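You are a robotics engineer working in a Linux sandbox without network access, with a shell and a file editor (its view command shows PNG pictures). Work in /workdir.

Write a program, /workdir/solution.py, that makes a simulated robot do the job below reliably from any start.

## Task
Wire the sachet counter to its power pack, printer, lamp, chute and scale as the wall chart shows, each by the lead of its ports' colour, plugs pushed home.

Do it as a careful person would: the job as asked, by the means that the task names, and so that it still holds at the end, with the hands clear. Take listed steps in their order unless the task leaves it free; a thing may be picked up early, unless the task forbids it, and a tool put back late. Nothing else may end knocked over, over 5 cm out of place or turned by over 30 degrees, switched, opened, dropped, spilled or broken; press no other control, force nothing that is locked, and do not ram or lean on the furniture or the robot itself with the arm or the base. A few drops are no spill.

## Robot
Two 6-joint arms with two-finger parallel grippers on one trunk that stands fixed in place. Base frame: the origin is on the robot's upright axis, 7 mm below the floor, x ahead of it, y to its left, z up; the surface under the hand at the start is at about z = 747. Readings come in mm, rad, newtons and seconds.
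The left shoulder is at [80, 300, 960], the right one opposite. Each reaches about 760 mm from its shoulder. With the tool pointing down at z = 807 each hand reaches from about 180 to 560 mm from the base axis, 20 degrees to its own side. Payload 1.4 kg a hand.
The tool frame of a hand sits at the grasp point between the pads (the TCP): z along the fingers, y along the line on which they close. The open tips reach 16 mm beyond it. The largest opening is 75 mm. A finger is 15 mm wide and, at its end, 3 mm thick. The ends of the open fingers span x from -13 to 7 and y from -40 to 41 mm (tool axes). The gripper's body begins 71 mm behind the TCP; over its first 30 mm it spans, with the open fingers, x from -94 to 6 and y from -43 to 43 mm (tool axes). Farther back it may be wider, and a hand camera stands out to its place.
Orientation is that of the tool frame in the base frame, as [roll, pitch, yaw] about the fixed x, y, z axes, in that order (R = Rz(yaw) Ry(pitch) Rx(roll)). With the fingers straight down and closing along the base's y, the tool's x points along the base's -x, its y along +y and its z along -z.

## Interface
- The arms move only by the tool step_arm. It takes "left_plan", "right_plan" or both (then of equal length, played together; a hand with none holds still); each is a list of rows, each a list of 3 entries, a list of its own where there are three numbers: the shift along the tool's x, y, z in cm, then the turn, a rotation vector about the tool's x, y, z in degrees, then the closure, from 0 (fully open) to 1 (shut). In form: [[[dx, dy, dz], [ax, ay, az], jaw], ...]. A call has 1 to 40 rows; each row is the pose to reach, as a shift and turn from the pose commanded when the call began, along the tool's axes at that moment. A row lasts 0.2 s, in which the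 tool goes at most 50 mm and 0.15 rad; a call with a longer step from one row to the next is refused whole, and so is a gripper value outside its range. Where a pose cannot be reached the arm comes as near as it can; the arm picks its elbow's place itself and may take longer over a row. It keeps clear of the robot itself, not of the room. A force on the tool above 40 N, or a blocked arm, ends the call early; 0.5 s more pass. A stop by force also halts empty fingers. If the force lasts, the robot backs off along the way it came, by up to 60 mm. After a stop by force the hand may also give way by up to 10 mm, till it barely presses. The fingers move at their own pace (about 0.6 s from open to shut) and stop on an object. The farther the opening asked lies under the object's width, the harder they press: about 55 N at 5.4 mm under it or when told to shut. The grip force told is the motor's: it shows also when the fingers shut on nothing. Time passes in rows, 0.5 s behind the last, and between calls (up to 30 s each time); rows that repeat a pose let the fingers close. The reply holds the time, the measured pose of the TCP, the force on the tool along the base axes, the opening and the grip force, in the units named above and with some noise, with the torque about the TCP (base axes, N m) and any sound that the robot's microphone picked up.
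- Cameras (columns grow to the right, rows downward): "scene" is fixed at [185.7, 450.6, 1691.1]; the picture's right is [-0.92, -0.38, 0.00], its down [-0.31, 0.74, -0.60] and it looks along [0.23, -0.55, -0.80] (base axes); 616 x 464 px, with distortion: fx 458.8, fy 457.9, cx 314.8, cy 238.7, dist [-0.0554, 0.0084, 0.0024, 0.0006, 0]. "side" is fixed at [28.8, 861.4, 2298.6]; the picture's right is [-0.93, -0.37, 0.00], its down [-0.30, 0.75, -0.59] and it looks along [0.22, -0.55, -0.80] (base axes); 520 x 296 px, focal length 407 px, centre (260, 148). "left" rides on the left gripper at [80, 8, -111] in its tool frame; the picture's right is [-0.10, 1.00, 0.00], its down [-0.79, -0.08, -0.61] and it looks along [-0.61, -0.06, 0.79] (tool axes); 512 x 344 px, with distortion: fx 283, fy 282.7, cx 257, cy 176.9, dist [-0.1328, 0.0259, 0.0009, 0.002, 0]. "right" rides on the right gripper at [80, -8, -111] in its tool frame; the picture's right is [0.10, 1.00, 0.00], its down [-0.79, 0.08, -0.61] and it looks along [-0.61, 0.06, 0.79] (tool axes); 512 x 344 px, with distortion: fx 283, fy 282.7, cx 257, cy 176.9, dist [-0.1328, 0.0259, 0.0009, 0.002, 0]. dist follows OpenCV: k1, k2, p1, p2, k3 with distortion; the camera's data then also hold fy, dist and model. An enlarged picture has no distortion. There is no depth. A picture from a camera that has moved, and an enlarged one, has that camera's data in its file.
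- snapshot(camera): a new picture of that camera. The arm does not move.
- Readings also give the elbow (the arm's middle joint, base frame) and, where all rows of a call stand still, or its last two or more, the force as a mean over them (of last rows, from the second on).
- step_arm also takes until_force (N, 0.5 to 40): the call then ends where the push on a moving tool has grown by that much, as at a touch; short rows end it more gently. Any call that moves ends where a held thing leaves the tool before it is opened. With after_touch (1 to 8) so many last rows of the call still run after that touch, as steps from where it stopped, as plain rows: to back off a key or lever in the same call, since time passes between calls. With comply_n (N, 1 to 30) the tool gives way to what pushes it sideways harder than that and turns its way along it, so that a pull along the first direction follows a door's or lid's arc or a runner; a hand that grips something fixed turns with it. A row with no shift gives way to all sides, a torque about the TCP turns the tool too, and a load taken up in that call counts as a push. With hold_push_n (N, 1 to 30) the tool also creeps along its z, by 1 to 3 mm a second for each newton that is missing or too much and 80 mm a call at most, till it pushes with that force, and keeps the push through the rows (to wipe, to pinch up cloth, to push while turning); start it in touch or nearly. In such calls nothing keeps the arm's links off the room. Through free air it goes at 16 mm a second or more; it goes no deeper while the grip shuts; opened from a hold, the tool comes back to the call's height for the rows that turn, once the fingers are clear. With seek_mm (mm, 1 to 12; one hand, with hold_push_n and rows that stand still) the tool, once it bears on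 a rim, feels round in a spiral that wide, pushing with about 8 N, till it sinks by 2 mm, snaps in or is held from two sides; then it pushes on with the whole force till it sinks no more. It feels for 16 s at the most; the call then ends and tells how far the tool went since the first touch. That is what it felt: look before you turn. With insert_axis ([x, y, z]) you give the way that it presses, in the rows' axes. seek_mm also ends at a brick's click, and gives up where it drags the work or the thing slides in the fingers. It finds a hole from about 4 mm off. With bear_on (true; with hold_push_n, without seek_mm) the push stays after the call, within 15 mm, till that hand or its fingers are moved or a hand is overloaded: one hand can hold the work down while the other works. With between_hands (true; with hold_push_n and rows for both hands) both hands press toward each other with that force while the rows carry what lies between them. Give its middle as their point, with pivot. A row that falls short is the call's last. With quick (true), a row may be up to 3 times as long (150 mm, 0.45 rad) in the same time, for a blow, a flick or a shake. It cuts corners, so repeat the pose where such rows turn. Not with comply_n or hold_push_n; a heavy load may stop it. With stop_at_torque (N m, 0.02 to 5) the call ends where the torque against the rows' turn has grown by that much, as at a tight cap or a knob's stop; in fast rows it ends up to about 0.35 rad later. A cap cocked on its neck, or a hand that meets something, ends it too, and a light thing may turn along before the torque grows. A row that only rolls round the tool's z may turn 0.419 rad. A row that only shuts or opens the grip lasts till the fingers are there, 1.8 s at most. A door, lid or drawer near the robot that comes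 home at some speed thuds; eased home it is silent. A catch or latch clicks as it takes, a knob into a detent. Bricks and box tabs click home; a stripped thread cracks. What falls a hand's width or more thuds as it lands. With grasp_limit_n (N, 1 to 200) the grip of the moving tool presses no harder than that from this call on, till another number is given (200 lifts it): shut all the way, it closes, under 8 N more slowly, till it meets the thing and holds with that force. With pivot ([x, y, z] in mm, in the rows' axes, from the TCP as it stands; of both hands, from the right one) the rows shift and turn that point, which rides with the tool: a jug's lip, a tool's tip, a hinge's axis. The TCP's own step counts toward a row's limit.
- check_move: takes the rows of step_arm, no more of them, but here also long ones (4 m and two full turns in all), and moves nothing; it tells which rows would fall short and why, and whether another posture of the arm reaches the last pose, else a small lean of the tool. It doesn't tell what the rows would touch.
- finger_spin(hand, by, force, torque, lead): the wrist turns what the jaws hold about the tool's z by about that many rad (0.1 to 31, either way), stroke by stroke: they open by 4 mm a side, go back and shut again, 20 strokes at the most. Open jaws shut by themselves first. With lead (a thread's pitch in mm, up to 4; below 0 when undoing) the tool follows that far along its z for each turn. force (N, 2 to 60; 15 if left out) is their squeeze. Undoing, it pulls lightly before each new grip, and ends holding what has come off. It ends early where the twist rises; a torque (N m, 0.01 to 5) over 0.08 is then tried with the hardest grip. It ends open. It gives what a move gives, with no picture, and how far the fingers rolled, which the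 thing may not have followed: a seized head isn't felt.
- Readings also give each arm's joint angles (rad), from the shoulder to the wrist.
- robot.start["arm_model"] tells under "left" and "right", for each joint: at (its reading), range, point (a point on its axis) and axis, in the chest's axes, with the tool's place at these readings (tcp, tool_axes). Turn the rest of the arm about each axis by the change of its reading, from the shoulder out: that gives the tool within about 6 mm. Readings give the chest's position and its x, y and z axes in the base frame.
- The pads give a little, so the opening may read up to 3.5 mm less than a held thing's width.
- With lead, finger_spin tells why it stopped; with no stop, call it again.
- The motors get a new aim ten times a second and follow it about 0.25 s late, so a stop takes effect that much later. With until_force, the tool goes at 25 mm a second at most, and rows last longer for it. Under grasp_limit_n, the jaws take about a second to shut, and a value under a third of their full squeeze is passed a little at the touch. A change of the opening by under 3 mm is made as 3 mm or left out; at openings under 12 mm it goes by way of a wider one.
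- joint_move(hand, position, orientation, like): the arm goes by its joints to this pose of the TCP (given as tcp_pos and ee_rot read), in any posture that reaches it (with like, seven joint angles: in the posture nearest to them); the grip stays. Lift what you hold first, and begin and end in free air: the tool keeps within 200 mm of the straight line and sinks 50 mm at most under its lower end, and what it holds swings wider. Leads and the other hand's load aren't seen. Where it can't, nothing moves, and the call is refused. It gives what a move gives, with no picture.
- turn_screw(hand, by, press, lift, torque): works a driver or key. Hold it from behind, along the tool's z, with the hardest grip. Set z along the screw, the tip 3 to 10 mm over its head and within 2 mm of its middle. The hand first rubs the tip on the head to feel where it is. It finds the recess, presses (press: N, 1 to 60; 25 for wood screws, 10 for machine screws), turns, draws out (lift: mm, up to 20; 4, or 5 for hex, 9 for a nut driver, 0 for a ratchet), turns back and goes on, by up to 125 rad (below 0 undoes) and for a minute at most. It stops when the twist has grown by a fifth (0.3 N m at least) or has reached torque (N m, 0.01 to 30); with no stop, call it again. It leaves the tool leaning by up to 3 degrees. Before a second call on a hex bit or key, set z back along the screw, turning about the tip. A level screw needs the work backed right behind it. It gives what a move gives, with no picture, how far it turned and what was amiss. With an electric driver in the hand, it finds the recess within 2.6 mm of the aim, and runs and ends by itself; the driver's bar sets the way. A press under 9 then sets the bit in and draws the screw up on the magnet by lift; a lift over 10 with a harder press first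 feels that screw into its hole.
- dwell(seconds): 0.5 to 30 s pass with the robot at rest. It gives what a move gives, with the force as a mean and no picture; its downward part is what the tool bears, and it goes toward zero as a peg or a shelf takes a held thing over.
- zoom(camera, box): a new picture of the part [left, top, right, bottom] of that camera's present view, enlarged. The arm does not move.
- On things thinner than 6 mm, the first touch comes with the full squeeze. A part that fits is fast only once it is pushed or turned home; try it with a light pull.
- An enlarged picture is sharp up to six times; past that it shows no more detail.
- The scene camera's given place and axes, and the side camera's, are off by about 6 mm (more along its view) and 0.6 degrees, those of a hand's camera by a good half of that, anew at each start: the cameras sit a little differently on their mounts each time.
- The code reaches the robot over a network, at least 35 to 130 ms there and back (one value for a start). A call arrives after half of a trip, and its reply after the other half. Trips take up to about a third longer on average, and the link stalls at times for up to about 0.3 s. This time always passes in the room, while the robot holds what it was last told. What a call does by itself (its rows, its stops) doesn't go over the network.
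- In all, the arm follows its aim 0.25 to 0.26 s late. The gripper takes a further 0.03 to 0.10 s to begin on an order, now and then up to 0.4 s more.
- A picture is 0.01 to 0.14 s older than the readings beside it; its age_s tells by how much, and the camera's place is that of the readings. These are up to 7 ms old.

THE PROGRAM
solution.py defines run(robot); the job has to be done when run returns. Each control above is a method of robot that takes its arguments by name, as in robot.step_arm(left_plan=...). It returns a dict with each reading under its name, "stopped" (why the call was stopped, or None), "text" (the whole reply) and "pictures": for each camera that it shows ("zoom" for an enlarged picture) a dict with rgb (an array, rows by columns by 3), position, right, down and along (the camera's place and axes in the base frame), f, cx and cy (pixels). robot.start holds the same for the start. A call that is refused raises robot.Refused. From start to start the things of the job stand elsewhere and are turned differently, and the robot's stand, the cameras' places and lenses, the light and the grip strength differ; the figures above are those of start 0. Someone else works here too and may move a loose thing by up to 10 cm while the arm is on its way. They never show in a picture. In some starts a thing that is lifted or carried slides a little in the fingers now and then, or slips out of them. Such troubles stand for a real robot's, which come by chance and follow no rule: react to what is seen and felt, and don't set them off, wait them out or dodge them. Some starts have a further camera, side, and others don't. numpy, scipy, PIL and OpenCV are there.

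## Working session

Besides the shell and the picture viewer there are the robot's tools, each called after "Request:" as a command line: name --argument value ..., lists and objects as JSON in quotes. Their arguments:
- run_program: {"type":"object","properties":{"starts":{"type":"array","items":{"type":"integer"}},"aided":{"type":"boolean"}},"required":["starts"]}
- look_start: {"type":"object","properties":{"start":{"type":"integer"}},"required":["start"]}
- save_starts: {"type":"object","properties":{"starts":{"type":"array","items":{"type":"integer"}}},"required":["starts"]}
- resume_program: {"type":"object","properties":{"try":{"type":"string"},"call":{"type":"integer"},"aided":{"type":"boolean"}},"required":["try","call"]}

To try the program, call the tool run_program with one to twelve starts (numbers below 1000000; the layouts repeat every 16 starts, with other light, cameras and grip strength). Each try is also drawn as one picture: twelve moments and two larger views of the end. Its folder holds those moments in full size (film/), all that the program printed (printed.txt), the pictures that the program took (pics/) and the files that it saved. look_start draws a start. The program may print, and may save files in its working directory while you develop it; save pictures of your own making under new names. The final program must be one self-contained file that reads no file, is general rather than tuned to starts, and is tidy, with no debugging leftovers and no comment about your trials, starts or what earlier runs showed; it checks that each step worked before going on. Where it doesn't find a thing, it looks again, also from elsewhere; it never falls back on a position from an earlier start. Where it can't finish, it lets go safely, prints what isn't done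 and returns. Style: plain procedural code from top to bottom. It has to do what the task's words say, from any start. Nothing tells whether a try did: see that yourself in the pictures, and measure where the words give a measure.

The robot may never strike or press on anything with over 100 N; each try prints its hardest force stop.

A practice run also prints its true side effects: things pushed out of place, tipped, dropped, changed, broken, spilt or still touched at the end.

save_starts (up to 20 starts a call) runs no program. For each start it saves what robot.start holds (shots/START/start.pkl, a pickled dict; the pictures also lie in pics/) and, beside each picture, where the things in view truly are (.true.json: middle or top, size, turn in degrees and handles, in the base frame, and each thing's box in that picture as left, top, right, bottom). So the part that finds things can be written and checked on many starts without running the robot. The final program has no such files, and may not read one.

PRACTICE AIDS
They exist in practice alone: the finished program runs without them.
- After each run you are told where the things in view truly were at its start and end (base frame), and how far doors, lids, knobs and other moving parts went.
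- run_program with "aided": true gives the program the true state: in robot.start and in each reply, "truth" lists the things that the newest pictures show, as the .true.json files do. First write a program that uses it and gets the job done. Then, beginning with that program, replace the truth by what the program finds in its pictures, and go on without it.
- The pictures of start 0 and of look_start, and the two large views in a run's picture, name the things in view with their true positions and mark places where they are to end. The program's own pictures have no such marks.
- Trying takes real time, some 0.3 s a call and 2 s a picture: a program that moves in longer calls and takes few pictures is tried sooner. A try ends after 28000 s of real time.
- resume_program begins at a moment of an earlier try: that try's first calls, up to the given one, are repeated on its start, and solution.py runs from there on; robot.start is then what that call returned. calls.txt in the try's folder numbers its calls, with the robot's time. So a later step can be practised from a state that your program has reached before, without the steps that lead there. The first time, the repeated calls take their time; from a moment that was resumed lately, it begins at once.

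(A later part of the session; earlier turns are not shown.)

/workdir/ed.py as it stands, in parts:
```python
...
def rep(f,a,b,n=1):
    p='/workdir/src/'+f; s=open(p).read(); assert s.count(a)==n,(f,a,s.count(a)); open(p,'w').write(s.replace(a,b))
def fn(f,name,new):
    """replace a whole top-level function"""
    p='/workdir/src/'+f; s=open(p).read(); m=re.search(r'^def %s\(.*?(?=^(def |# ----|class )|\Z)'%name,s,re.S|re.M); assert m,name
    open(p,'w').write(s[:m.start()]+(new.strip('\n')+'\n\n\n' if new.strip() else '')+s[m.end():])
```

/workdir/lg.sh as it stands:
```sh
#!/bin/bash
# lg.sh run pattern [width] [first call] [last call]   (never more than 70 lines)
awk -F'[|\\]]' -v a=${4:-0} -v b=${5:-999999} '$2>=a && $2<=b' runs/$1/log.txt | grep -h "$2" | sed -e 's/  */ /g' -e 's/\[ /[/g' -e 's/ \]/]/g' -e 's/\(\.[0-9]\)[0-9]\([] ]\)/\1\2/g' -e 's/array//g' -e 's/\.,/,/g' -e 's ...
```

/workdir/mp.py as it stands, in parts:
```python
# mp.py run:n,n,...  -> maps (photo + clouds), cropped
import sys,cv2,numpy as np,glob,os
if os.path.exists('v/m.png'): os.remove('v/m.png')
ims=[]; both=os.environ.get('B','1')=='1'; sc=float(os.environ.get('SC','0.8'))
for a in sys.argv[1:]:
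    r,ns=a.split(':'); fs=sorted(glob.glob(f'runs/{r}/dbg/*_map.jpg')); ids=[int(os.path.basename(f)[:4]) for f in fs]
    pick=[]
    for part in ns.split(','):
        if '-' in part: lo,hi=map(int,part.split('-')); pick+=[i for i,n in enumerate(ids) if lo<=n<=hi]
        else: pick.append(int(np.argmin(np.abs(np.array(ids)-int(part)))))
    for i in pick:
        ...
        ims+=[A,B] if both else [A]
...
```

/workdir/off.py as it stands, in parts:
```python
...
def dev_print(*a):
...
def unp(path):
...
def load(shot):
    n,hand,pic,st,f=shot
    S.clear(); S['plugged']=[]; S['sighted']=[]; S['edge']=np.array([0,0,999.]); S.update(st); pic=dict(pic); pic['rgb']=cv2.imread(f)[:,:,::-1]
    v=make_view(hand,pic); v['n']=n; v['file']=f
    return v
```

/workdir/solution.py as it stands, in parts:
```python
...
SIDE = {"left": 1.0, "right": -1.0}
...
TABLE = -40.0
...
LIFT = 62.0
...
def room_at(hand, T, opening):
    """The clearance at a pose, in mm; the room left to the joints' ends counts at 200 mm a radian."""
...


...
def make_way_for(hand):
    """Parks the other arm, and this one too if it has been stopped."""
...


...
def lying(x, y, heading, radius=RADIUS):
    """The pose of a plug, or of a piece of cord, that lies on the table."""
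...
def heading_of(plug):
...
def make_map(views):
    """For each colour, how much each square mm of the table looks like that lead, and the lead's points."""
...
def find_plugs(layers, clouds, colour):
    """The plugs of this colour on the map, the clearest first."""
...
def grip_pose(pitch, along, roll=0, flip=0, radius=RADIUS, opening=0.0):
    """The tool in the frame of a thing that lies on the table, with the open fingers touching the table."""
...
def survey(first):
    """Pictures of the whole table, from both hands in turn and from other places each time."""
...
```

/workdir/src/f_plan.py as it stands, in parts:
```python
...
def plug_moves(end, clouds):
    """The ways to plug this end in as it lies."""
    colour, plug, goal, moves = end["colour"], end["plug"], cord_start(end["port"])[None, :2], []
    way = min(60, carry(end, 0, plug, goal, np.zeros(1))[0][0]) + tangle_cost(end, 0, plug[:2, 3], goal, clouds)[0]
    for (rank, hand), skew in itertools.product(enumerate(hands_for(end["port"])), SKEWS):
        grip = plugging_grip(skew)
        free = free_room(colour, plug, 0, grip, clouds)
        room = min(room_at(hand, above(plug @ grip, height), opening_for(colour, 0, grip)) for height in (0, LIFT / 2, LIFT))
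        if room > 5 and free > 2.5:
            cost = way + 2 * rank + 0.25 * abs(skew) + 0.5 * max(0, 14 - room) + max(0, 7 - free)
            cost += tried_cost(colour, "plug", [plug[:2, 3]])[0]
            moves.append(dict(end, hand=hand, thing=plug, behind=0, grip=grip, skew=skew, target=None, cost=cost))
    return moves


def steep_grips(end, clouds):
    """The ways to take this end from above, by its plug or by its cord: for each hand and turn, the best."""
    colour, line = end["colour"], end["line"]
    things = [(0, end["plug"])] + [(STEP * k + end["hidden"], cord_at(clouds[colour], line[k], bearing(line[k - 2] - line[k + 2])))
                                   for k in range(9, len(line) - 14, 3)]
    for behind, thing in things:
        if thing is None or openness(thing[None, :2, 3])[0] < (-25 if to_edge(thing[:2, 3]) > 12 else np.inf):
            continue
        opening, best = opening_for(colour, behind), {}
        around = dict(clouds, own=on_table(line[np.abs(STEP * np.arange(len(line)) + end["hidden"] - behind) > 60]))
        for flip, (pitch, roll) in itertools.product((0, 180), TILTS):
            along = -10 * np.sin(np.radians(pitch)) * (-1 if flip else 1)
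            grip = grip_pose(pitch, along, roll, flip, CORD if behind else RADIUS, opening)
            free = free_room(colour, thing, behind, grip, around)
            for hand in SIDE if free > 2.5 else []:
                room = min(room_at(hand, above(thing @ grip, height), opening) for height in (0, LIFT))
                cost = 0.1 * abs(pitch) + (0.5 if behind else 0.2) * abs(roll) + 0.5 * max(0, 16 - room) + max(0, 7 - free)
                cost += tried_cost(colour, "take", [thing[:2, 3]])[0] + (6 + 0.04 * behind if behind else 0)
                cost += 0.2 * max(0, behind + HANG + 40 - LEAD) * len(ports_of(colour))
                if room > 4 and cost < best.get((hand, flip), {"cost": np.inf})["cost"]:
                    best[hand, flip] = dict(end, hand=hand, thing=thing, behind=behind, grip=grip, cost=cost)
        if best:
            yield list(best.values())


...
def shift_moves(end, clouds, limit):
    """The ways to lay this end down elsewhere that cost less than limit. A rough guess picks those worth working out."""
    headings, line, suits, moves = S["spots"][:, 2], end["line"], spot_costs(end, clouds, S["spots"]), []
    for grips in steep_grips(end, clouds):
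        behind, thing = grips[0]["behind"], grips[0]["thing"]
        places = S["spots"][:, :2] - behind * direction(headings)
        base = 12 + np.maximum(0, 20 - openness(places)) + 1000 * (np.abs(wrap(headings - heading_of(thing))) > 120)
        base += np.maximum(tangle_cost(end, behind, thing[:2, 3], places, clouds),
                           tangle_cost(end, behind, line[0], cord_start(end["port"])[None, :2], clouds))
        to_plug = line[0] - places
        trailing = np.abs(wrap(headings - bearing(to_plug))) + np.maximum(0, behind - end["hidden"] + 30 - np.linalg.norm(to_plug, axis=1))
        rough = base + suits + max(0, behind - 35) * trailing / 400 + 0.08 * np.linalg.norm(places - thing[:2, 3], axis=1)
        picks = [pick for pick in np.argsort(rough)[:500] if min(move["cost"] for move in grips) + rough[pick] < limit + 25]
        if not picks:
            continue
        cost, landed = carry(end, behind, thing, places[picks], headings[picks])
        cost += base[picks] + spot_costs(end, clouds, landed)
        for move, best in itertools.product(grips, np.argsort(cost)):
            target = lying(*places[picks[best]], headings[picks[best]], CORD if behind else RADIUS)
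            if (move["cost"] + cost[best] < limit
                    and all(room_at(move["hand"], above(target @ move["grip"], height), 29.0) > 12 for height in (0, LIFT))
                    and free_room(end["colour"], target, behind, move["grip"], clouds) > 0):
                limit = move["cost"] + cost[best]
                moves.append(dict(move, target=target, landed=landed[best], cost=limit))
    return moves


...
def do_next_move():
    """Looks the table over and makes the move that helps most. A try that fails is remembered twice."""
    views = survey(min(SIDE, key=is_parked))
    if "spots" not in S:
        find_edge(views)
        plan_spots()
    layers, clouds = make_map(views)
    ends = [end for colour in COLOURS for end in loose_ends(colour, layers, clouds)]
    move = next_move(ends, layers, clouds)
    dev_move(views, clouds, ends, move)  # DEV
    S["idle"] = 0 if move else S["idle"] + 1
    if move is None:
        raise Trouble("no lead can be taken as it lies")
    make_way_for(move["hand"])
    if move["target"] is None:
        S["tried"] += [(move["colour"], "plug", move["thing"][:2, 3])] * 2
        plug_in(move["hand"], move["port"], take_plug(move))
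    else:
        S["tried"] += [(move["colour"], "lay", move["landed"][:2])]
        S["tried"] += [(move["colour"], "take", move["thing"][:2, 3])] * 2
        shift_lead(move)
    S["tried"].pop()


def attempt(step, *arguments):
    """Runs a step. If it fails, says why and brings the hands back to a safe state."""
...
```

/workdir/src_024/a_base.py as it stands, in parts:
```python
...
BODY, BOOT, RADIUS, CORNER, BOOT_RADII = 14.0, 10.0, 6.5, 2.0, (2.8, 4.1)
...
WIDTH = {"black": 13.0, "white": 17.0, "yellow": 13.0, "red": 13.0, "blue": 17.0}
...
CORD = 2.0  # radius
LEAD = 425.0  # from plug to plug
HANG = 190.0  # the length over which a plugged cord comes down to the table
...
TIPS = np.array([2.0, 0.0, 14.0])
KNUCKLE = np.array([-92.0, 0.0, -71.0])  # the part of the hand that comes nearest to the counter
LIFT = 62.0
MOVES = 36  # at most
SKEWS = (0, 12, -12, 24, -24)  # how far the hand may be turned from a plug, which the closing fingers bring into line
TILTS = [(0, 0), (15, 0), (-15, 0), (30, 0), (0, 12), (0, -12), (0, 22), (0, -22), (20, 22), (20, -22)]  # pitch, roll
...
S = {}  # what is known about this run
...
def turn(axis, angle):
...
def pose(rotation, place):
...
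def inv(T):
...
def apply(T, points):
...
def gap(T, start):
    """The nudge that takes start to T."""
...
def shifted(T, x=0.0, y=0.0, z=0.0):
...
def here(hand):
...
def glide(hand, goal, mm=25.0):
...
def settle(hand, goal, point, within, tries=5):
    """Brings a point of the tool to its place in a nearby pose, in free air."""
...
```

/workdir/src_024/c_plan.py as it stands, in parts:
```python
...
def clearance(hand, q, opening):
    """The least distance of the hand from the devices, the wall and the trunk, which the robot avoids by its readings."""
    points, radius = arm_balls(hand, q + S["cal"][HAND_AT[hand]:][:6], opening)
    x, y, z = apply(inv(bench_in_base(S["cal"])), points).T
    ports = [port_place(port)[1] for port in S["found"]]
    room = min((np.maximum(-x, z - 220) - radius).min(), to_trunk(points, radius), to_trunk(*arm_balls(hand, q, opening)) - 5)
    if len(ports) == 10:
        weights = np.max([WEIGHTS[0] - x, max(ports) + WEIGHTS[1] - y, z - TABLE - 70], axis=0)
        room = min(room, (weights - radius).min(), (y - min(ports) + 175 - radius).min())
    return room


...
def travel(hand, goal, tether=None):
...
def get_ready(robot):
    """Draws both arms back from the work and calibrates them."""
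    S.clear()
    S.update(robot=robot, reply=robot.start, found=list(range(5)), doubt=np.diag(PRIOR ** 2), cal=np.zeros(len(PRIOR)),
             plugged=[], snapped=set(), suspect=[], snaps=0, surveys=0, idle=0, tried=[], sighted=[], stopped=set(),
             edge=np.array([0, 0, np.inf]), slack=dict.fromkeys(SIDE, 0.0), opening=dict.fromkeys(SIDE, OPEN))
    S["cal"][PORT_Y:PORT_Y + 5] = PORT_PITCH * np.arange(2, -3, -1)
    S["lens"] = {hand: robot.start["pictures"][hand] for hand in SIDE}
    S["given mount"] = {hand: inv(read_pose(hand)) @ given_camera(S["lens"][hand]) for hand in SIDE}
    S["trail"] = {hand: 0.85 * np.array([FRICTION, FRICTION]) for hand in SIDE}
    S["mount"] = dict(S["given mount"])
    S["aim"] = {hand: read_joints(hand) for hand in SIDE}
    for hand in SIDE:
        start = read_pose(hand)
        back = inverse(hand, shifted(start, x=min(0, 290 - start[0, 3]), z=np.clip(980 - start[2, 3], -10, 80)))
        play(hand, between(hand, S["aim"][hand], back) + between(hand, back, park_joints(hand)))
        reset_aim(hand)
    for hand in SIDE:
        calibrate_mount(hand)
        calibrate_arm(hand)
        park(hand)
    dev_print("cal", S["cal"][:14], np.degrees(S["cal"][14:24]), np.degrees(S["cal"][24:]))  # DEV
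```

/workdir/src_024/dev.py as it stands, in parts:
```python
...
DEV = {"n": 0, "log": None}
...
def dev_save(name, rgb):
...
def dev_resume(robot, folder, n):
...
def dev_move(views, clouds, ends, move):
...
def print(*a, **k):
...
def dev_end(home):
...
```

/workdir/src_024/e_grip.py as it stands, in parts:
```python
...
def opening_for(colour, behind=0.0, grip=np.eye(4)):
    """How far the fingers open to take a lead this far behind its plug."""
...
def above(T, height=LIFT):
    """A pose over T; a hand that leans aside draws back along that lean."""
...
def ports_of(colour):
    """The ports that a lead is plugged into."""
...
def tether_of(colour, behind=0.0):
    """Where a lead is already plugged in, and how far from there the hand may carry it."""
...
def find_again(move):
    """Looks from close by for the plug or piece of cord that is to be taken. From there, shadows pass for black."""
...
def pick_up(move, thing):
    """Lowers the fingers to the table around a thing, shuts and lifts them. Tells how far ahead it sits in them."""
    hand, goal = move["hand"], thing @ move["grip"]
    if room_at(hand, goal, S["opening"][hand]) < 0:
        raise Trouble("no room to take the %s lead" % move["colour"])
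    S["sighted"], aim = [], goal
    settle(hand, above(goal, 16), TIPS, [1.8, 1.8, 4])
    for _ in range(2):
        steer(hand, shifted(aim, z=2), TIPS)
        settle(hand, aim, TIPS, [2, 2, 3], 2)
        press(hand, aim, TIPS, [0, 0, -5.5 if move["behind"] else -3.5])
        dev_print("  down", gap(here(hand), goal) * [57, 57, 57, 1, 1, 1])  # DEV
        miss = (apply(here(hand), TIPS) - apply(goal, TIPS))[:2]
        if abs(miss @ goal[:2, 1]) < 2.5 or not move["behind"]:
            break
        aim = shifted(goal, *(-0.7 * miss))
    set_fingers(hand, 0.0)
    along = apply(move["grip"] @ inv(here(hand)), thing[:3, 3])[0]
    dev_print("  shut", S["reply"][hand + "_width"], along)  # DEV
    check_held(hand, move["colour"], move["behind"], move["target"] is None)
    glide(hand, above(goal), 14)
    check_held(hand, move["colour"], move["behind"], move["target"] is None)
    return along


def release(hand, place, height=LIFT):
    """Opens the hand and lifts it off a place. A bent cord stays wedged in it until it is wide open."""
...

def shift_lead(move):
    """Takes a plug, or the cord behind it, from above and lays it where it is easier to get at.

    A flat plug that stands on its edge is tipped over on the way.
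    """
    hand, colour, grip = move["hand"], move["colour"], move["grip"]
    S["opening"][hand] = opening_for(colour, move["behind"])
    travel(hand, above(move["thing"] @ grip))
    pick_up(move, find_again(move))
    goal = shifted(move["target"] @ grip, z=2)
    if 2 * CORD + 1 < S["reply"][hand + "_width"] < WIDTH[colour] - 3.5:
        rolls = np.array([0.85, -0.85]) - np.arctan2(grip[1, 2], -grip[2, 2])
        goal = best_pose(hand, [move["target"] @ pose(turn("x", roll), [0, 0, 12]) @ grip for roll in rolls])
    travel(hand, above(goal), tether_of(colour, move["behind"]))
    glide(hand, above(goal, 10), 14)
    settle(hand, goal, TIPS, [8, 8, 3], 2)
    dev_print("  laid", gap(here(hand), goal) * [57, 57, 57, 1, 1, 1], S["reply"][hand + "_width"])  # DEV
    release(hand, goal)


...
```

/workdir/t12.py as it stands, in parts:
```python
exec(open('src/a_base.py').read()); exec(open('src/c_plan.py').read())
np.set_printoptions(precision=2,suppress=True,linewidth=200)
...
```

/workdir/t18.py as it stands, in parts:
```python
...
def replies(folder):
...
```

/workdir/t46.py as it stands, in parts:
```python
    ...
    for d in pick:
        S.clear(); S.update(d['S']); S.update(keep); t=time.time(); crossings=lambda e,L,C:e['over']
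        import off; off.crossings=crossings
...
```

```bash
cd /workdir && python3 - <<'E'
from ed import *
fn('e_grip.py','shift_lead','''
def shift_lead(move):
    """Takes a plug, or the cord behind it, from above and lays it where it is easier to get at."""
    hand, colour, grip = move["hand"], move["colour"], move["grip"]
    S["opening"][hand] = opening_for(colour, move["behind"])
    travel(hand, above(move["thing"] @ grip))
    pick_up(move, find_again(move))
    goal = shifted(move["target"] @ grip, z=2)
    travel(hand, above(goal), tether_of(colour, move["behind"]))
    glide(hand, above(goal, 10), 14)
    settle(hand, goal, TIPS, [8, 8, 3], 2)
    dev_print("  laid", gap(here(hand), goal) * [57, 57, 57, 1, 1, 1], S["reply"][hand + "_width"])  # DEV
    release(hand, goal)
''')
rep('e_grip.py','''    along = apply(move["grip"] @ inv(here(hand)), thing[:3, 3])[0]
''','''    if not move["behind"] and 2 * RADIUS - 3.5 < S["reply"][hand + "_width"] < WIDTH[move["colour"]] - 3.5:
        S["on edge"].add(move["port"])
    along = apply(move["grip"] @ inv(here(hand)), thing[:3, 3])[0]
''')
rep('c_plan.py','''    S["mount"] = dict(S["given mount"])
''','''    S["mount"], S["on edge"] = dict(S["given mount"]), set()
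''')
rep('c_plan.py','idle=0, tried','idle=0, tipped=0, tried')
rep('a_base.py','LIFT = 62.0\n','LIFT = 62.0\nTIP = 1.15  # how far a flat plug that stands on its edge is rolled, rad\n')
rep('f_plan.py','''cost = 0.1 * abs(pitch) + (0.5 if behind else 0.2) * abs(roll) + 0.5''','''cost = 0.1 * abs(pitch) + 0.2 * abs(roll) + 0.5''')
rep('f_plan.py','''[0] + (6 + 0.04 * behind if behind else 0)
                cost += 0.2 * max(0, behind + HANG + 40 - LEAD) * len(ports_of(colour))
''','''[0]
                if behind:
                    cost += 6 + 0.04 * behind + 0.9 * abs(roll) + 0.8 * max(0, pitch - 20)
                    cost += 0.2 * max(0, behind + HANG + 40 - LEAD) * len(ports_of(colour)) + 60 * (end["port"] in S["on edge"])
''')
rep('f_plan.py','''            cost = way + 2 * rank''','''            cost = way + 150 * (end["port"] in S["on edge"]) + 2 * rank''')
rep('f_plan.py','''    for grips in steep_grips(end, clouds):
        behind, thing = grips[0]["behind"], grips[0]["thing"]
''','''    for grips in steep_grips(end, clouds):
        behind, thing = grips[0]["behind"], grips[0]["thing"]
        tipping = end["port"] in S["on edge"] and not behind
        tip = pose(turn("x", TIP * (-1) ** S["tipped"]), [0, 0, 9]) if tipping else np.eye(4)
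''')
rep('f_plan.py','''headings[picks[best]], CORD if behind else RADIUS)
''','''headings[picks[best]], CORD if behind else RADIUS) @ tip
''')
rep('f_plan.py','landed=landed[best], cost','landed=landed[best], tipping=tipping, cost')
rep('f_plan.py','''        shift_lead(move)
''','''        S["tipped"] += move["tipping"]
        shift_lead(move)
        if move["tipping"]:
            S["on edge"].discard(move["port"])
''')
s=open('off.py').read().replace("S['sighted']=[];","S['sighted']=[]; S['on edge']=set(); S['tipped']=0;"); open('off.py','w').write(s)
s=open('t46.py').read().replace("S.update(keep); t=","S.update(keep); S['on edge']={int(x) for x in os.environ.get('EDGE','')}; S['tipped']=int(os.environ.get('TIPPED',0)); t="); open('t46.py','w').write(s)
E
python3 t43.py 024_start43; for t in 0 1; do EDGE=4 TIPPED=$t V=1 FRESH=1 python3 t46.py 024_start43:696,812,889,971 | grep "blue" | sed 's/{.*}//' ; cp v/m.png v/m$t.png; done;  python3 -c "
import cv2,numpy as np; cv2.imwrite('v/m.png',np.vstack([cv2.imread('v/m0.png'),cv2.imread('v/m1.png')]))"; sed -n '672,684p' runs/024_start43/calls.txt | cut -c1-60
```

```text
  end blue 4 [ -77. -162.] True 0  0 [('r', 0, True, 172), ('r', 0, False, 31)]
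  end blue 4 [-173. -105.] True 0  0 [('r', 0, False, 41), ('l', 0, False, 25)]
  end blue 4 [-158.  -57.] True 0  0 [('l', 0, True, 210), ('l', 0, False, 59)]
  end blue 4 [-231.  -61.] True 0  0 [('l', 0, False, 70)]
  end blue 4 [ -77. -162.] True 0  0 [('r', 0, True, 172), ('r', 0, True, 172)]
  end blue 4 [-173. -105.] True 0  0 [('r', 0, True, 179), ('r', 0, False, 21)]
  end blue 4 [-158.  -57.] True 0  0 [('l', 0, False, 52), ('l', 0, False, 51)]
  end blue 4 [-231.  -61.] True 0  0 [('r', 0, False, 55)]
672 778.5 s step_arm
673 779.7 s step_arm
674 780.9 s step_arm
675 782.1 s step_arm
676 783.0 s step_arm
677 784.4 s step_arm
678 784.5 s check_move
679 787.7 s step_arm
680 789.1 s step_arm
681 789.1 s zoom
682 789.2 s zoom
683 789.3 s check_move
684 791.3 s step_arm
```

View /workdir/v/m.png

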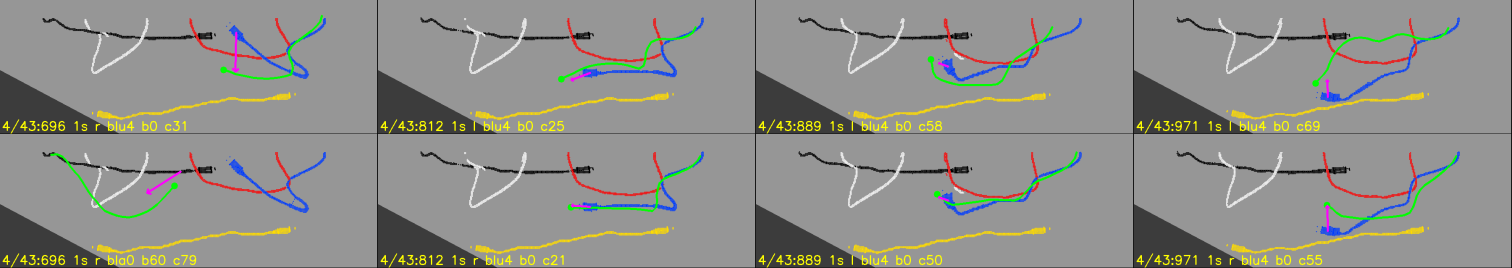

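```bash
cd /workdir && python3 - <<'E'
from ed import *
rep('f_plan.py','(-1) ** S["tipped"]','(-1) ** (S["surveys"] // 2)')
rep('f_plan.py','''        S["tipped"] += move["tipping"]
''','')
rep('c_plan.py','idle=0, tipped=0, tried','idle=0, tried')
rep('c_plan.py','''    if len(ports) == 10:
''','''    room = min(room, (z - TABLE - radius)[radius > 0].min())
    if len(ports) == 10:
''')
rep('c_plan.py','"""The least distance of the hand from the devices, the wall and the trunk, which the robot avoids by its readings."""','"""The least distance of the hand and wrist from the room and from the trunk, which the robot avoids by its readings."""')
s=open('t46.py').read().replace("S['tipped']=int(os.environ.get('TIPPED',0))","S['surveys']=2*int(os.environ.get('TIPPED',0))"); open('t46.py','w').write(s)
E
cat > res.sh <<'E'
#!/bin/bash
# res.sh folder n moves "python statements": build a solution that resumes
cat src/[a-f]_*.py src/dev.py > solution.py
cat >> solution.py <<F
def run(robot):
    dev_resume(robot, "$1", $2)
    $4
    for _ in range($3):
        if len(S["plugged"]) < 10: attempt(do_next_move)
    dev_end([])
F
E
chmod +x res.sh; ./res.sh 024_start43 680 7 'S["on edge"] = {4}; S["surveys"] = 15'
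```

```text
(no output)
```

Request:
resume_program --try "024_start43" --call 680 --aided true

```text
start 43: the program ran to its end; ended at 1073 s after 247 calls; force stops 0; side effects: none; picture: runs/025_start43/film.png
truly, at the start (base frame, mm): black lead middle [384.0, 93.0, 746.0]; black plug middle [364.0, 287.0, 749.0], turned -18.0 degrees; black plug middle [351.0, -115.0, 750.0], turned 157.0 degrees; white lead middle [438.0, 28.0, 745.0]; white plug middle [438.0, 221.0, 750.0], turned -29.0 degrees; white plug middle [419.0, -183.0, 749.0], turned 162.0 degrees; yellow lead middle [281.0, -45.0, 745.0]; yellow plug middle [254.0, 169.0, 749.0], turned -11.0 degrees; yellow plug middle [312.0, -260.0, 749.0], turned -170.0 degrees; red lead middle [503.0, -73.0, 745.0]; red plug middle [506.0, 145.0, 749.0], turned -1.0 degrees; red plug middle [501.0, -291.0, 749.0], turned 178.0 degrees; blue lead middle [380.0, -7.0, 746.0]; blue plug middle [408.0, 208.0, 750.0], turned -12.0 degrees; blue plug middle [374.0, -224.0, 749.0], turned -180.0 degrees; large check weight middle [511.0, 410.0, 775.0], turned 2.0 degrees
truly, at the end (base frame, mm): black lead middle [413.0, 203.0, 763.0]; black plug middle [505.0, 322.0, 782.0], turned -88.0 degrees; black plug middle [512.0, 124.0, 783.0], turned -88.0 degrees; white lead middle [416.0, 161.0, 766.0]; white plug middle [508.0, 219.0, 782.0], turned -88.0 degrees; white plug middle [513.0, 74.0, 782.0], turned 92.0 degrees; yellow lead middle [281.0, -45.0, 745.0]; yellow plug middle [254.0, 169.0, 749.0], turned -11.0 degrees; yellow plug middle [312.0, -260.0, 749.0], turned -171.0 degrees; red lead middle [431.0, -156.0, 760.0]; red plug middle [519.0, -26.0, 783.0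], turned -88.0 degrees; red plug middle [524.0, -233.0, 783.0], turned -87.0 degrees; blue lead middle [398.0, -309.0, 761.0]; blue plug middle [360.0, -294.0, 751.0], turned -84.0 degrees; blue plug middle [529.0, -350.0, 782.0], turned -90.0 degrees; large check weight middle [511.0, 410.0, 775.0], turned 2.0 degrees
home 0 plugged 7 setbacks 3
```

```bash
cd /workdir && cat > t48.py <<'E'
from off import *
R={r[0]:r for r in unp('runs/%s/replies.pkl'%sys.argv[1])}; last=None
for n in sorted(R):
    t=[t for t in R[n][2].get('truth',[]) if t['name']=='blue plug' and t['centre'][0]<515]
    if t:
        t=t[0]; k=(t['foot_top_z'][0]-743,t['foot_top_z'][1]-t['foot_top_z'][0],t['tilt'])
        if k!=last: print(n,'%d+%d/%d'%k,end='  '); last=k
E
./lg.sh 025_start43 "MOVE\|shut\|laid\|TROUBLE\|>>" 130; python3 t48.py 025_start43; B=0 SC=0.6 python3 mp.py 025_start43:600-1100
```

```text
[698] MOVE right blue 4 behind 0 [([-77, -161, 45.]), ([-150, -85, -60.])] grip [0.3 -0.4 -0.9] 42 
[708] shut 12.4 0.92
[714] laid [0.0 -0.6 0.5 -1.5 -3.6 -1.8] 12.1
[736] MOVE right blue 4 behind 0 [([-154, -81, 0.])] grip [0.7 0. -0.7] 8 
[752] shut 12.1 4.52
[752] TROUBLE the fingers do not hold the blue lead
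[775] MOVE left blue 4 behind 0 [([-155, -80, 0.]), ([-190, -60, 0.])] grip [0.5 0. -0.9] 34 
[778] TROUBLE another lead is in the way of the blue one
[801] MOVE right blue 4 behind 0 [([-154, -81, 0.]), ([-150, -35, 40.])] grip [0.5 0. -0.9] 66 
[804] TROUBLE another lead is in the way of the blue one
[827] MOVE right black 0 behind 60.0 [([-90, -29, -90.]), ([-160, 49, -80.])] grip [-0. 0. -1.] 83 
[838] shut 1.6 0.88
[843] laid [0.9 0.0 -0.0 0.5 -0.7 2.1] 1.6
[865] MOVE left black 0 behind 0 [([-167, -46, -85.])] grip [0.7 0. -0.7] 41 
[876] shut 12.1 1.84
[887] >> ['heard: snap']
[909] MOVE right blue 4 behind 90.0 [([-180, -132, 108.]), ([-215, -338, 60.])] grip [0. 0. -1.] 106 
[919] shut 1.6 -1.62
[924] laid [-0.4 0.7 0.0 -0.5 1.5 -0.3] 1.6
682 0+17/90  708 0+21/89  709 52+22/89  711 59+26/96  712 63+21/90  713 17+21/90  714 5+22/90  715 0+17/90  920 -4+50/46  922 -3+53/32  923 -3+28/80  924 0+17/90  
```

View /workdir/v/m.png

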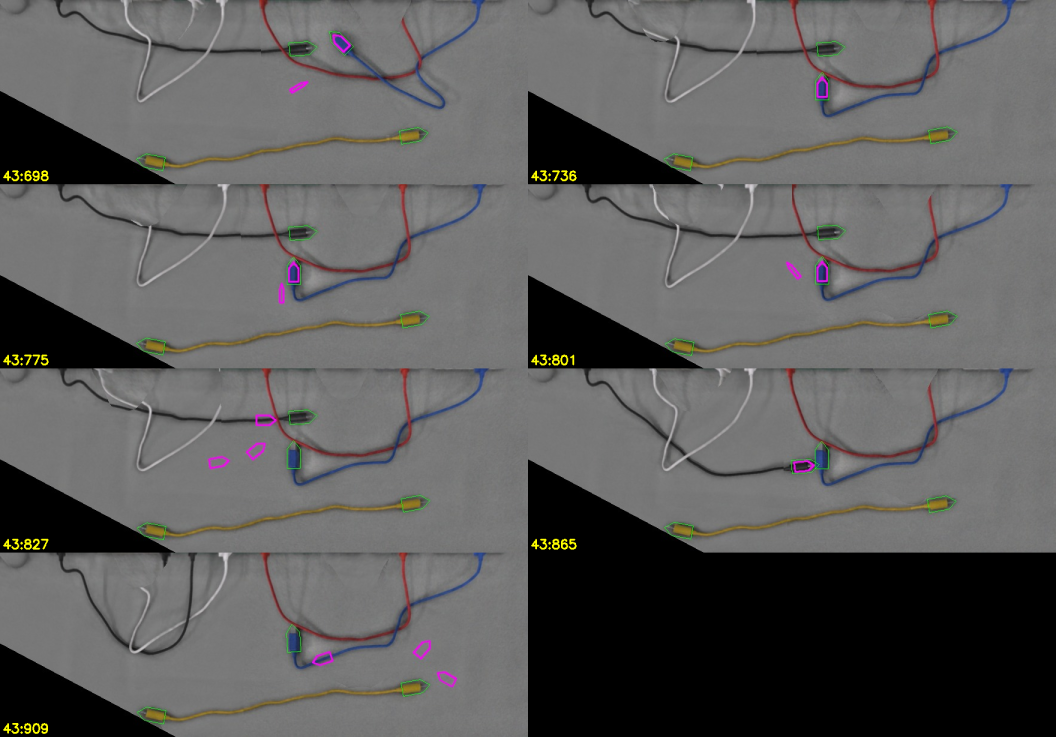

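```bash
cd /workdir && cat src/[a-f]_*.py src/dev.py > solution.py && cat >> solution.py <<'E'
def height():
    t=[t for t in S["reply"]["truth"] if t["name"]=="blue plug" and t["centre"][0]<515][0]
    return t["foot_top_z"][1]-t["foot_top_z"][0]
def run(robot):
    dev_resume(robot, "024_start43", 759)
    thing=lying(-167,-104,90)
    for roll,z in ((1.15,9),(-1.15,9),(1.45,32),(-1.45,32),(1.15,9),(-1.15,9)):
        opts=[]
        for hand,flip,pitch,dh,x in itertools.product(SIDE,(0,180),(0,15,30),(0,-20,20,-40),(-170,-140,-200)):
            grip=grip_pose(pitch,-10*np.sin(np.radians(pitch))*(-1 if flip else 1),0,flip); target=lying(x,-104,90+dh)@pose(turn("x",roll),[0,0,z])
            room=min(room_at(hand,above(T@grip,h),29.0) for T in (thing,target) for h in (0,LIFT))
            opts.append((min(room,14)-0.05*abs(dh)-0.03*pitch-0.02*abs(x+170),dict(hand=hand,grip=grip,target=target,thing=thing,behind=0,colour="blue",port=4)))
        sc,move=max(opts,key=lambda o:o[0]); dev_print("EXP",roll,sc,move["hand"],heading_of(move["target"]),move["target"][:3,3])
        if sc<4: continue
        make_way_for(move["hand"]); attempt(shift_lead,move)
        views=survey(move["hand"]); L,C=make_map(views); thing=find_plugs(L,C,"blue")[0]; dev_move(views,C,[],None)
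        dev_print("EXP height",height())
        if height()<15: break
    S["on edge"]=set(); S["tried"]=[]
    attempt(do_next_move)
E
sed -i 's/    thing=lying(-167,-104,90)/    S["on edge"]=set(); thing=lying(-167,-104,90)/' solution.py; sed -n '758,761p' runs/024_start43/calls.txt
```

```text
758 877.9 s step_arm
759 879.3 s step_arm
760 879.3 s zoom
761 879.4 s zoom
```

Request:
resume_program --try "024_start43" --call 759 --aided true

```text
start 43: the program ran to its end; ended at 1025 s after 132 calls; force stops 0; side effects: none; picture: runs/026_start43/film.png
truly, at the start (base frame, mm): black lead middle [384.0, 93.0, 746.0]; black plug middle [364.0, 287.0, 749.0], turned -18.0 degrees; black plug middle [351.0, -115.0, 750.0], turned 157.0 degrees; white lead middle [438.0, 28.0, 745.0]; white plug middle [438.0, 221.0, 750.0], turned -29.0 degrees; white plug middle [419.0, -183.0, 749.0], turned 162.0 degrees; yellow lead middle [281.0, -45.0, 745.0]; yellow plug middle [254.0, 169.0, 749.0], turned -11.0 degrees; yellow plug middle [312.0, -260.0, 749.0], turned -170.0 degrees; red lead middle [503.0, -73.0, 745.0]; red plug middle [506.0, 145.0, 749.0], turned -1.0 degrees; red plug middle [501.0, -291.0, 749.0], turned 178.0 degrees; blue lead middle [380.0, -7.0, 746.0]; blue plug middle [408.0, 208.0, 750.0], turned -12.0 degrees; blue plug middle [374.0, -224.0, 749.0], turned -180.0 degrees; large check weight middle [511.0, 410.0, 775.0], turned 2.0 degrees
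truly, at the end (base frame, mm): black lead middle [450.0, 147.0, 755.0]; black plug middle [505.0, 322.0, 783.0], turned -87.0 degrees; black plug middle [448.0, -66.0, 749.0], turned -173.0 degrees; white lead middle [413.0, 155.0, 773.0]; white plug middle [508.0, 219.0, 783.0], turned -88.0 degrees; white plug middle [513.0, 74.0, 783.0], turned 92.0 degrees; yellow lead middle [281.0, -45.0, 745.0]; yellow plug middle [254.0, 169.0, 749.0], turned -11.0 degrees; yellow plug middle [312.0, -260.0, 749.0], turned -170.0 degrees; red lead middle [442.0, -169.0, 761.0]; red plug middle [519.0, -26.0, 783.0], turned -88.0 degrees; red plug middle [524.0, -233.0, 783.0], turned -87.0 degrees; blue lead middle [397.0, -302.0, 759.0]; blue plug middle [345.0, -182.0, 751.0], turned -71.0 degrees; blue plug middle [529.0, -350.0, 783.0], turned -90.0 degrees; large check weight middle [511.0, 410.0, 775.0], turned 2.0 degrees
```

```bash
cd /workdir && ./lg.sh 026_start43 "EXP\|MOVE\|shut\|laid\|TROUBLE\|>>" 130; python3 t48.py 026_start43; B=0 SC=0.5 python3 mp.py 026_start43:600-1100
```

```text
[759] EXP 1.1 -5.7 right 50.0 [-200. -104. -24.5]
[759] EXP -1.1 12.4 right 70.0 [-140. -104. -24.5]
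[770] shut 12.1 -0.29
[775] laid [0.2 -0.1 0.5 1.1 -0.4 -0.5] 12.1
[797] EXP height 24.0
[797] EXP 1.4 -45.1 right 50.0 [-200. -104. -1.5]
[797] EXP -1.4 10.9 right 50.0 [-140. -104. -1.5]
[803] TROUBLE another lead is in the way of the blue one
[826] EXP height 24.0
[826] EXP 1.1 -5.7 right 50.0 [-200. -104. -24.5]
[826] EXP -1.1 12.4 right 70.0 [-140. -104. -24.5]
[832] TROUBLE another lead is in the way of the blue one
[855] EXP height 24.0
[873] MOVE right blue 4 behind 150.0 [([-164, -251, 75.]), ([-236, -333, 80.])] grip [-0. 0. -1.] 38 
[882] shut 1.9 0.03
[888] laid [1.6 -2.3 0.3 13.7 2.1 3.8] 2.2
761 0+17/90  771 50+18/89  773 69+19/90  774 19+19/90  775 6+18/90  776 1+24/95  882 -1+24/93  883 -4+39/67  885 -4+39/64  886 -1+19/88  887 0+17/90  
```

```bash
cd /workdir && cp v/m.png v/m1.png; python3 t22.py 026_start43:803,832 025_start43:778,804; python3 -c "
import cv2,numpy as np
a,b=cv2.imread('v/m1.png'),cv2.imread('v/m.png'); a=cv2.resize(a,(b.shape[1],a.shape[0]*b.shape[1]//a.shape[1])); cv2.imwrite('v/m.png',np.vstack([a,b]))"
```

```text
(no output)
```

View /workdir/v/m.png

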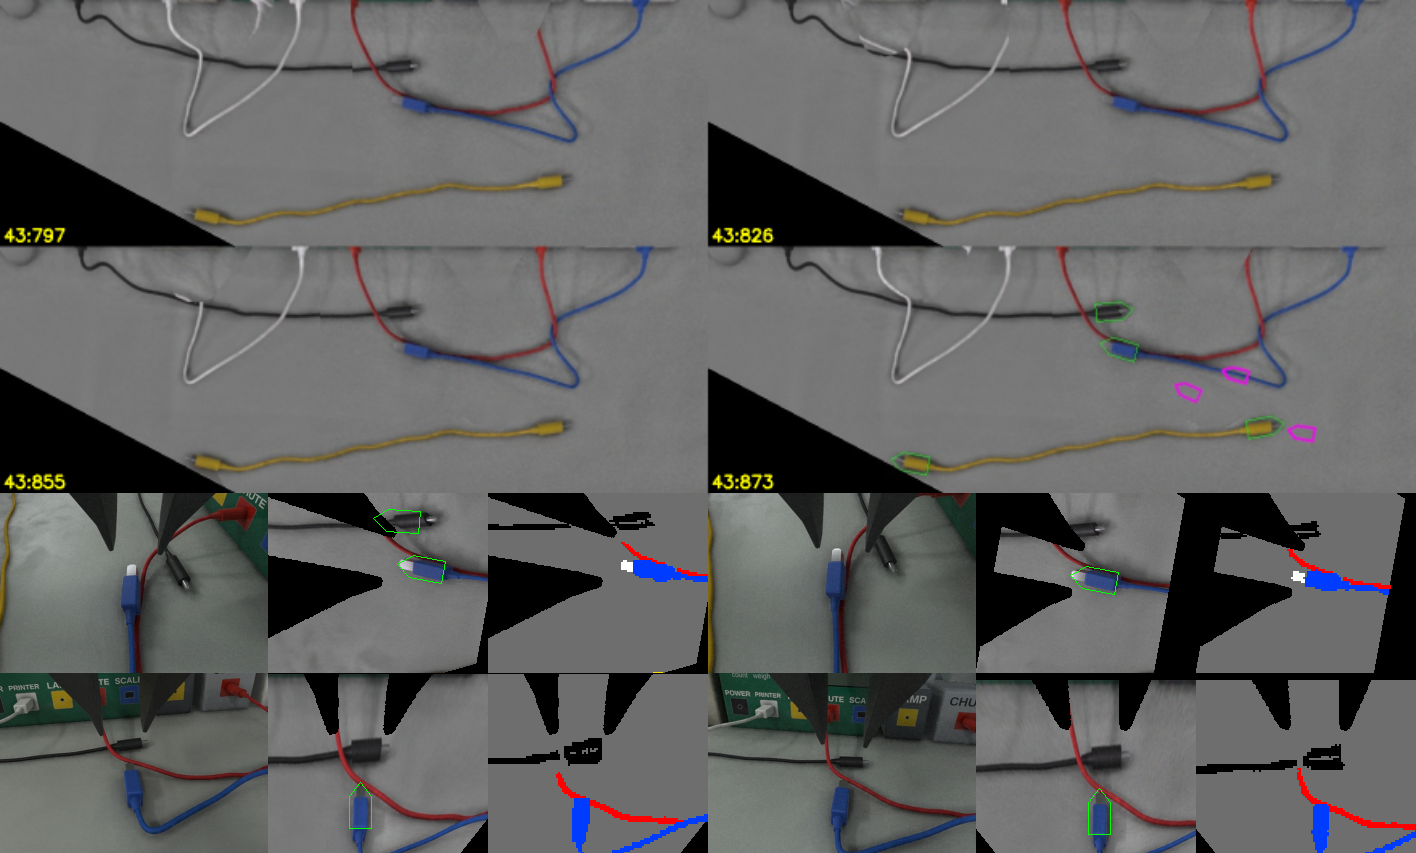

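```bash
cd /workdir && cat src/[a-f]_*.py src/dev.py > solution.py && cat >> solution.py <<'E'
def height():
    t=[t for t in S["reply"]["truth"] if t["name"]=="blue plug" and t["centre"][0]<515][0]
    return t["foot_top_z"][1]-t["foot_top_z"][0]
def shot(tag):
    p=S["robot"].zoom(camera="scene",box=[290,110,480,255])["pictures"]["zoom"]; dev_save("sc_"+tag,p["rgb"]); DEV["n"]+=1
_rel=release
def release(hand,place,height=LIFT):
    shot("held"); _rel(hand,place,height); shot("free")
def run(robot):
    dev_resume(robot, "024_start43", 759)
    S["on edge"]=set(); thing=lying(-167,-104,90)
    for roll,z,y,h in ((0,0,-25,112),(-1.15,9,-60,80),(1.15,9,-110,40),(1.15,9,-150,10),(1.45,30,-150,10),(-1.45,30,-110,40)):
        opts=[]
        for hand,flip,pitch,dh,x in itertools.product(SIDE,(0,180),(0,15,30),(0,-20,20,-40),(-195,-185,-210)):
            grip=grip_pose(pitch,-10*np.sin(np.radians(pitch))*(-1 if flip else 1),0,flip); target=lying(x,y,h+dh)@pose(turn("x",roll),[0,0,z])
            room=min(room_at(hand,above(T@grip,hh),29.0) for T in (thing,target) for hh in (0,LIFT))
            opts.append((min(room,14)-0.05*abs(dh)-0.03*pitch-0.02*abs(x+195),dict(hand=hand,grip=grip,target=target,thing=thing,behind=0,colour="blue",port=4)))
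        sc,move=max(opts,key=lambda o:o[0]); dev_print("EXP",roll,sc,move["hand"],heading_of(move["target"]),move["target"][:3,3])
        if sc<4: continue
        make_way_for(move["hand"]); attempt(shift_lead,move)
        views=survey(move["hand"]); L,C=make_map(views); thing=find_plugs(L,C,"blue")[0]; dev_move(views,C,[],None)
        dev_print("EXP height",height())
        if height()<15: break
    S["on edge"]=set(); S["tried"]=[]
    if height()<15: attempt(do_next_move)
E
```

```text
(no output)
```

Request:
resume_program --try "024_start43" --call 759 --aided true

```text
start 43: the program ran to its end; ended at 1133 s after 231 calls; force stops 0; side effects: none; picture: runs/027_start43/film.png
truly, at the start (base frame, mm): black lead middle [384.0, 93.0, 746.0]; black plug middle [364.0, 287.0, 749.0], turned -18.0 degrees; black plug middle [351.0, -115.0, 750.0], turned 157.0 degrees; white lead middle [438.0, 28.0, 745.0]; white plug middle [438.0, 221.0, 750.0], turned -29.0 degrees; white plug middle [419.0, -183.0, 749.0], turned 162.0 degrees; yellow lead middle [281.0, -45.0, 745.0]; yellow plug middle [254.0, 169.0, 749.0], turned -11.0 degrees; yellow plug middle [312.0, -260.0, 749.0], turned -170.0 degrees; red lead middle [503.0, -73.0, 745.0]; red plug middle [506.0, 145.0, 749.0], turned -1.0 degrees; red plug middle [501.0, -291.0, 749.0], turned 178.0 degrees; blue lead middle [380.0, -7.0, 746.0]; blue plug middle [408.0, 208.0, 750.0], turned -12.0 degrees; blue plug middle [374.0, -224.0, 749.0], turned -180.0 degrees; large check weight middle [511.0, 410.0, 775.0], turned 2.0 degrees
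truly, at the end (base frame, mm): black lead middle [450.0, 147.0, 755.0]; black plug middle [505.0, 322.0, 783.0], turned -87.0 degrees; black plug middle [448.0, -66.0, 749.0], turned -173.0 degrees; white lead middle [413.0, 156.0, 773.0]; white plug middle [508.0, 219.0, 782.0], turned -88.0 degrees; white plug middle [513.0, 74.0, 782.0], turned 92.0 degrees; yellow lead middle [278.0, -48.0, 745.0]; yellow plug middle [255.0, 167.0, 749.0], turned -11.0 degrees; yellow plug middle [312.0, -263.0, 749.0], turned -166.0 degrees; red lead middle [428.0, -151.0, 759.0]; red plug middle [519.0, -26.0, 783.0], turned -88.0 degrees; red plug middle [524.0, -233.0, 782.0], turned -88.0 degrees; blue lead middle [381.0, -251.0, 762.0]; blue plug middle [301.0, -103.0, 753.0], turned -8.0 degrees; blue plug middle [529.0, -350.0, 783.0], turned -90.0 degrees; large check weight middle [511.0, 410.0, 775.0], turned 2.0 degrees
```

```bash
cd /workdir && ./lg.sh 027_start43 "EXP\|MOVE\|shut\|TROUBLE\|>>" 130; python3 t48.py 027_start43; B=0 SC=0.5 python3 mp.py 027_start43:600-1100
```

```text
[759] EXP 0 14.0 right 112.0 [-195. -25. -33.5]
[770] shut 12.1 -0.19
[800] EXP height 17.0
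[800] EXP -1.1 11.1 left 40.0 [-195. -60. -24.5]
[810] shut 12.1 0.11
[840] EXP height 20.0
[840] EXP 1.1 13.1 right 40.0 [-195. -110. -24.5]
[849] shut 12.1 0.76
[878] EXP height 19.0
[878] EXP 1.1 14.0 right 10.0 [-195. -150. -24.5]
[891] shut 12.1 0.56
[921] EXP height 17.0
[921] EXP 1.4 13.5 right 10.0 [-195. -150. -3.5]
[931] shut 12.1 -0.02
[960] EXP height 23.0
[960] EXP -1.4 11.5 left 0.0 [-195. -110. -3.5]
[964] TROUBLE another lead is in the way of the blue one
[990] EXP height 23.0
761 0+17/90  771 53+17/90  773 63+17/90  774 16+18/90  775 -1+18/89  777 0+17/90  811 48+18/91  813 70+20/91  814 15+20/91  815 6+19/91  817 -1+20/87  850 50+20/86  852 69+19/90  853 20+19/90  854 6+19/89  856 -1+19/89  892 46+19/88  894 68+20/91  895 17+20/91  896 2+19/90  897 3+19/89  899 0+17/90  932 53+17/90  934 91+17/91  935 40+16/91  936 27+15/90  938 0+17/90  940 -3+27/79  943 -1+23/85  
```

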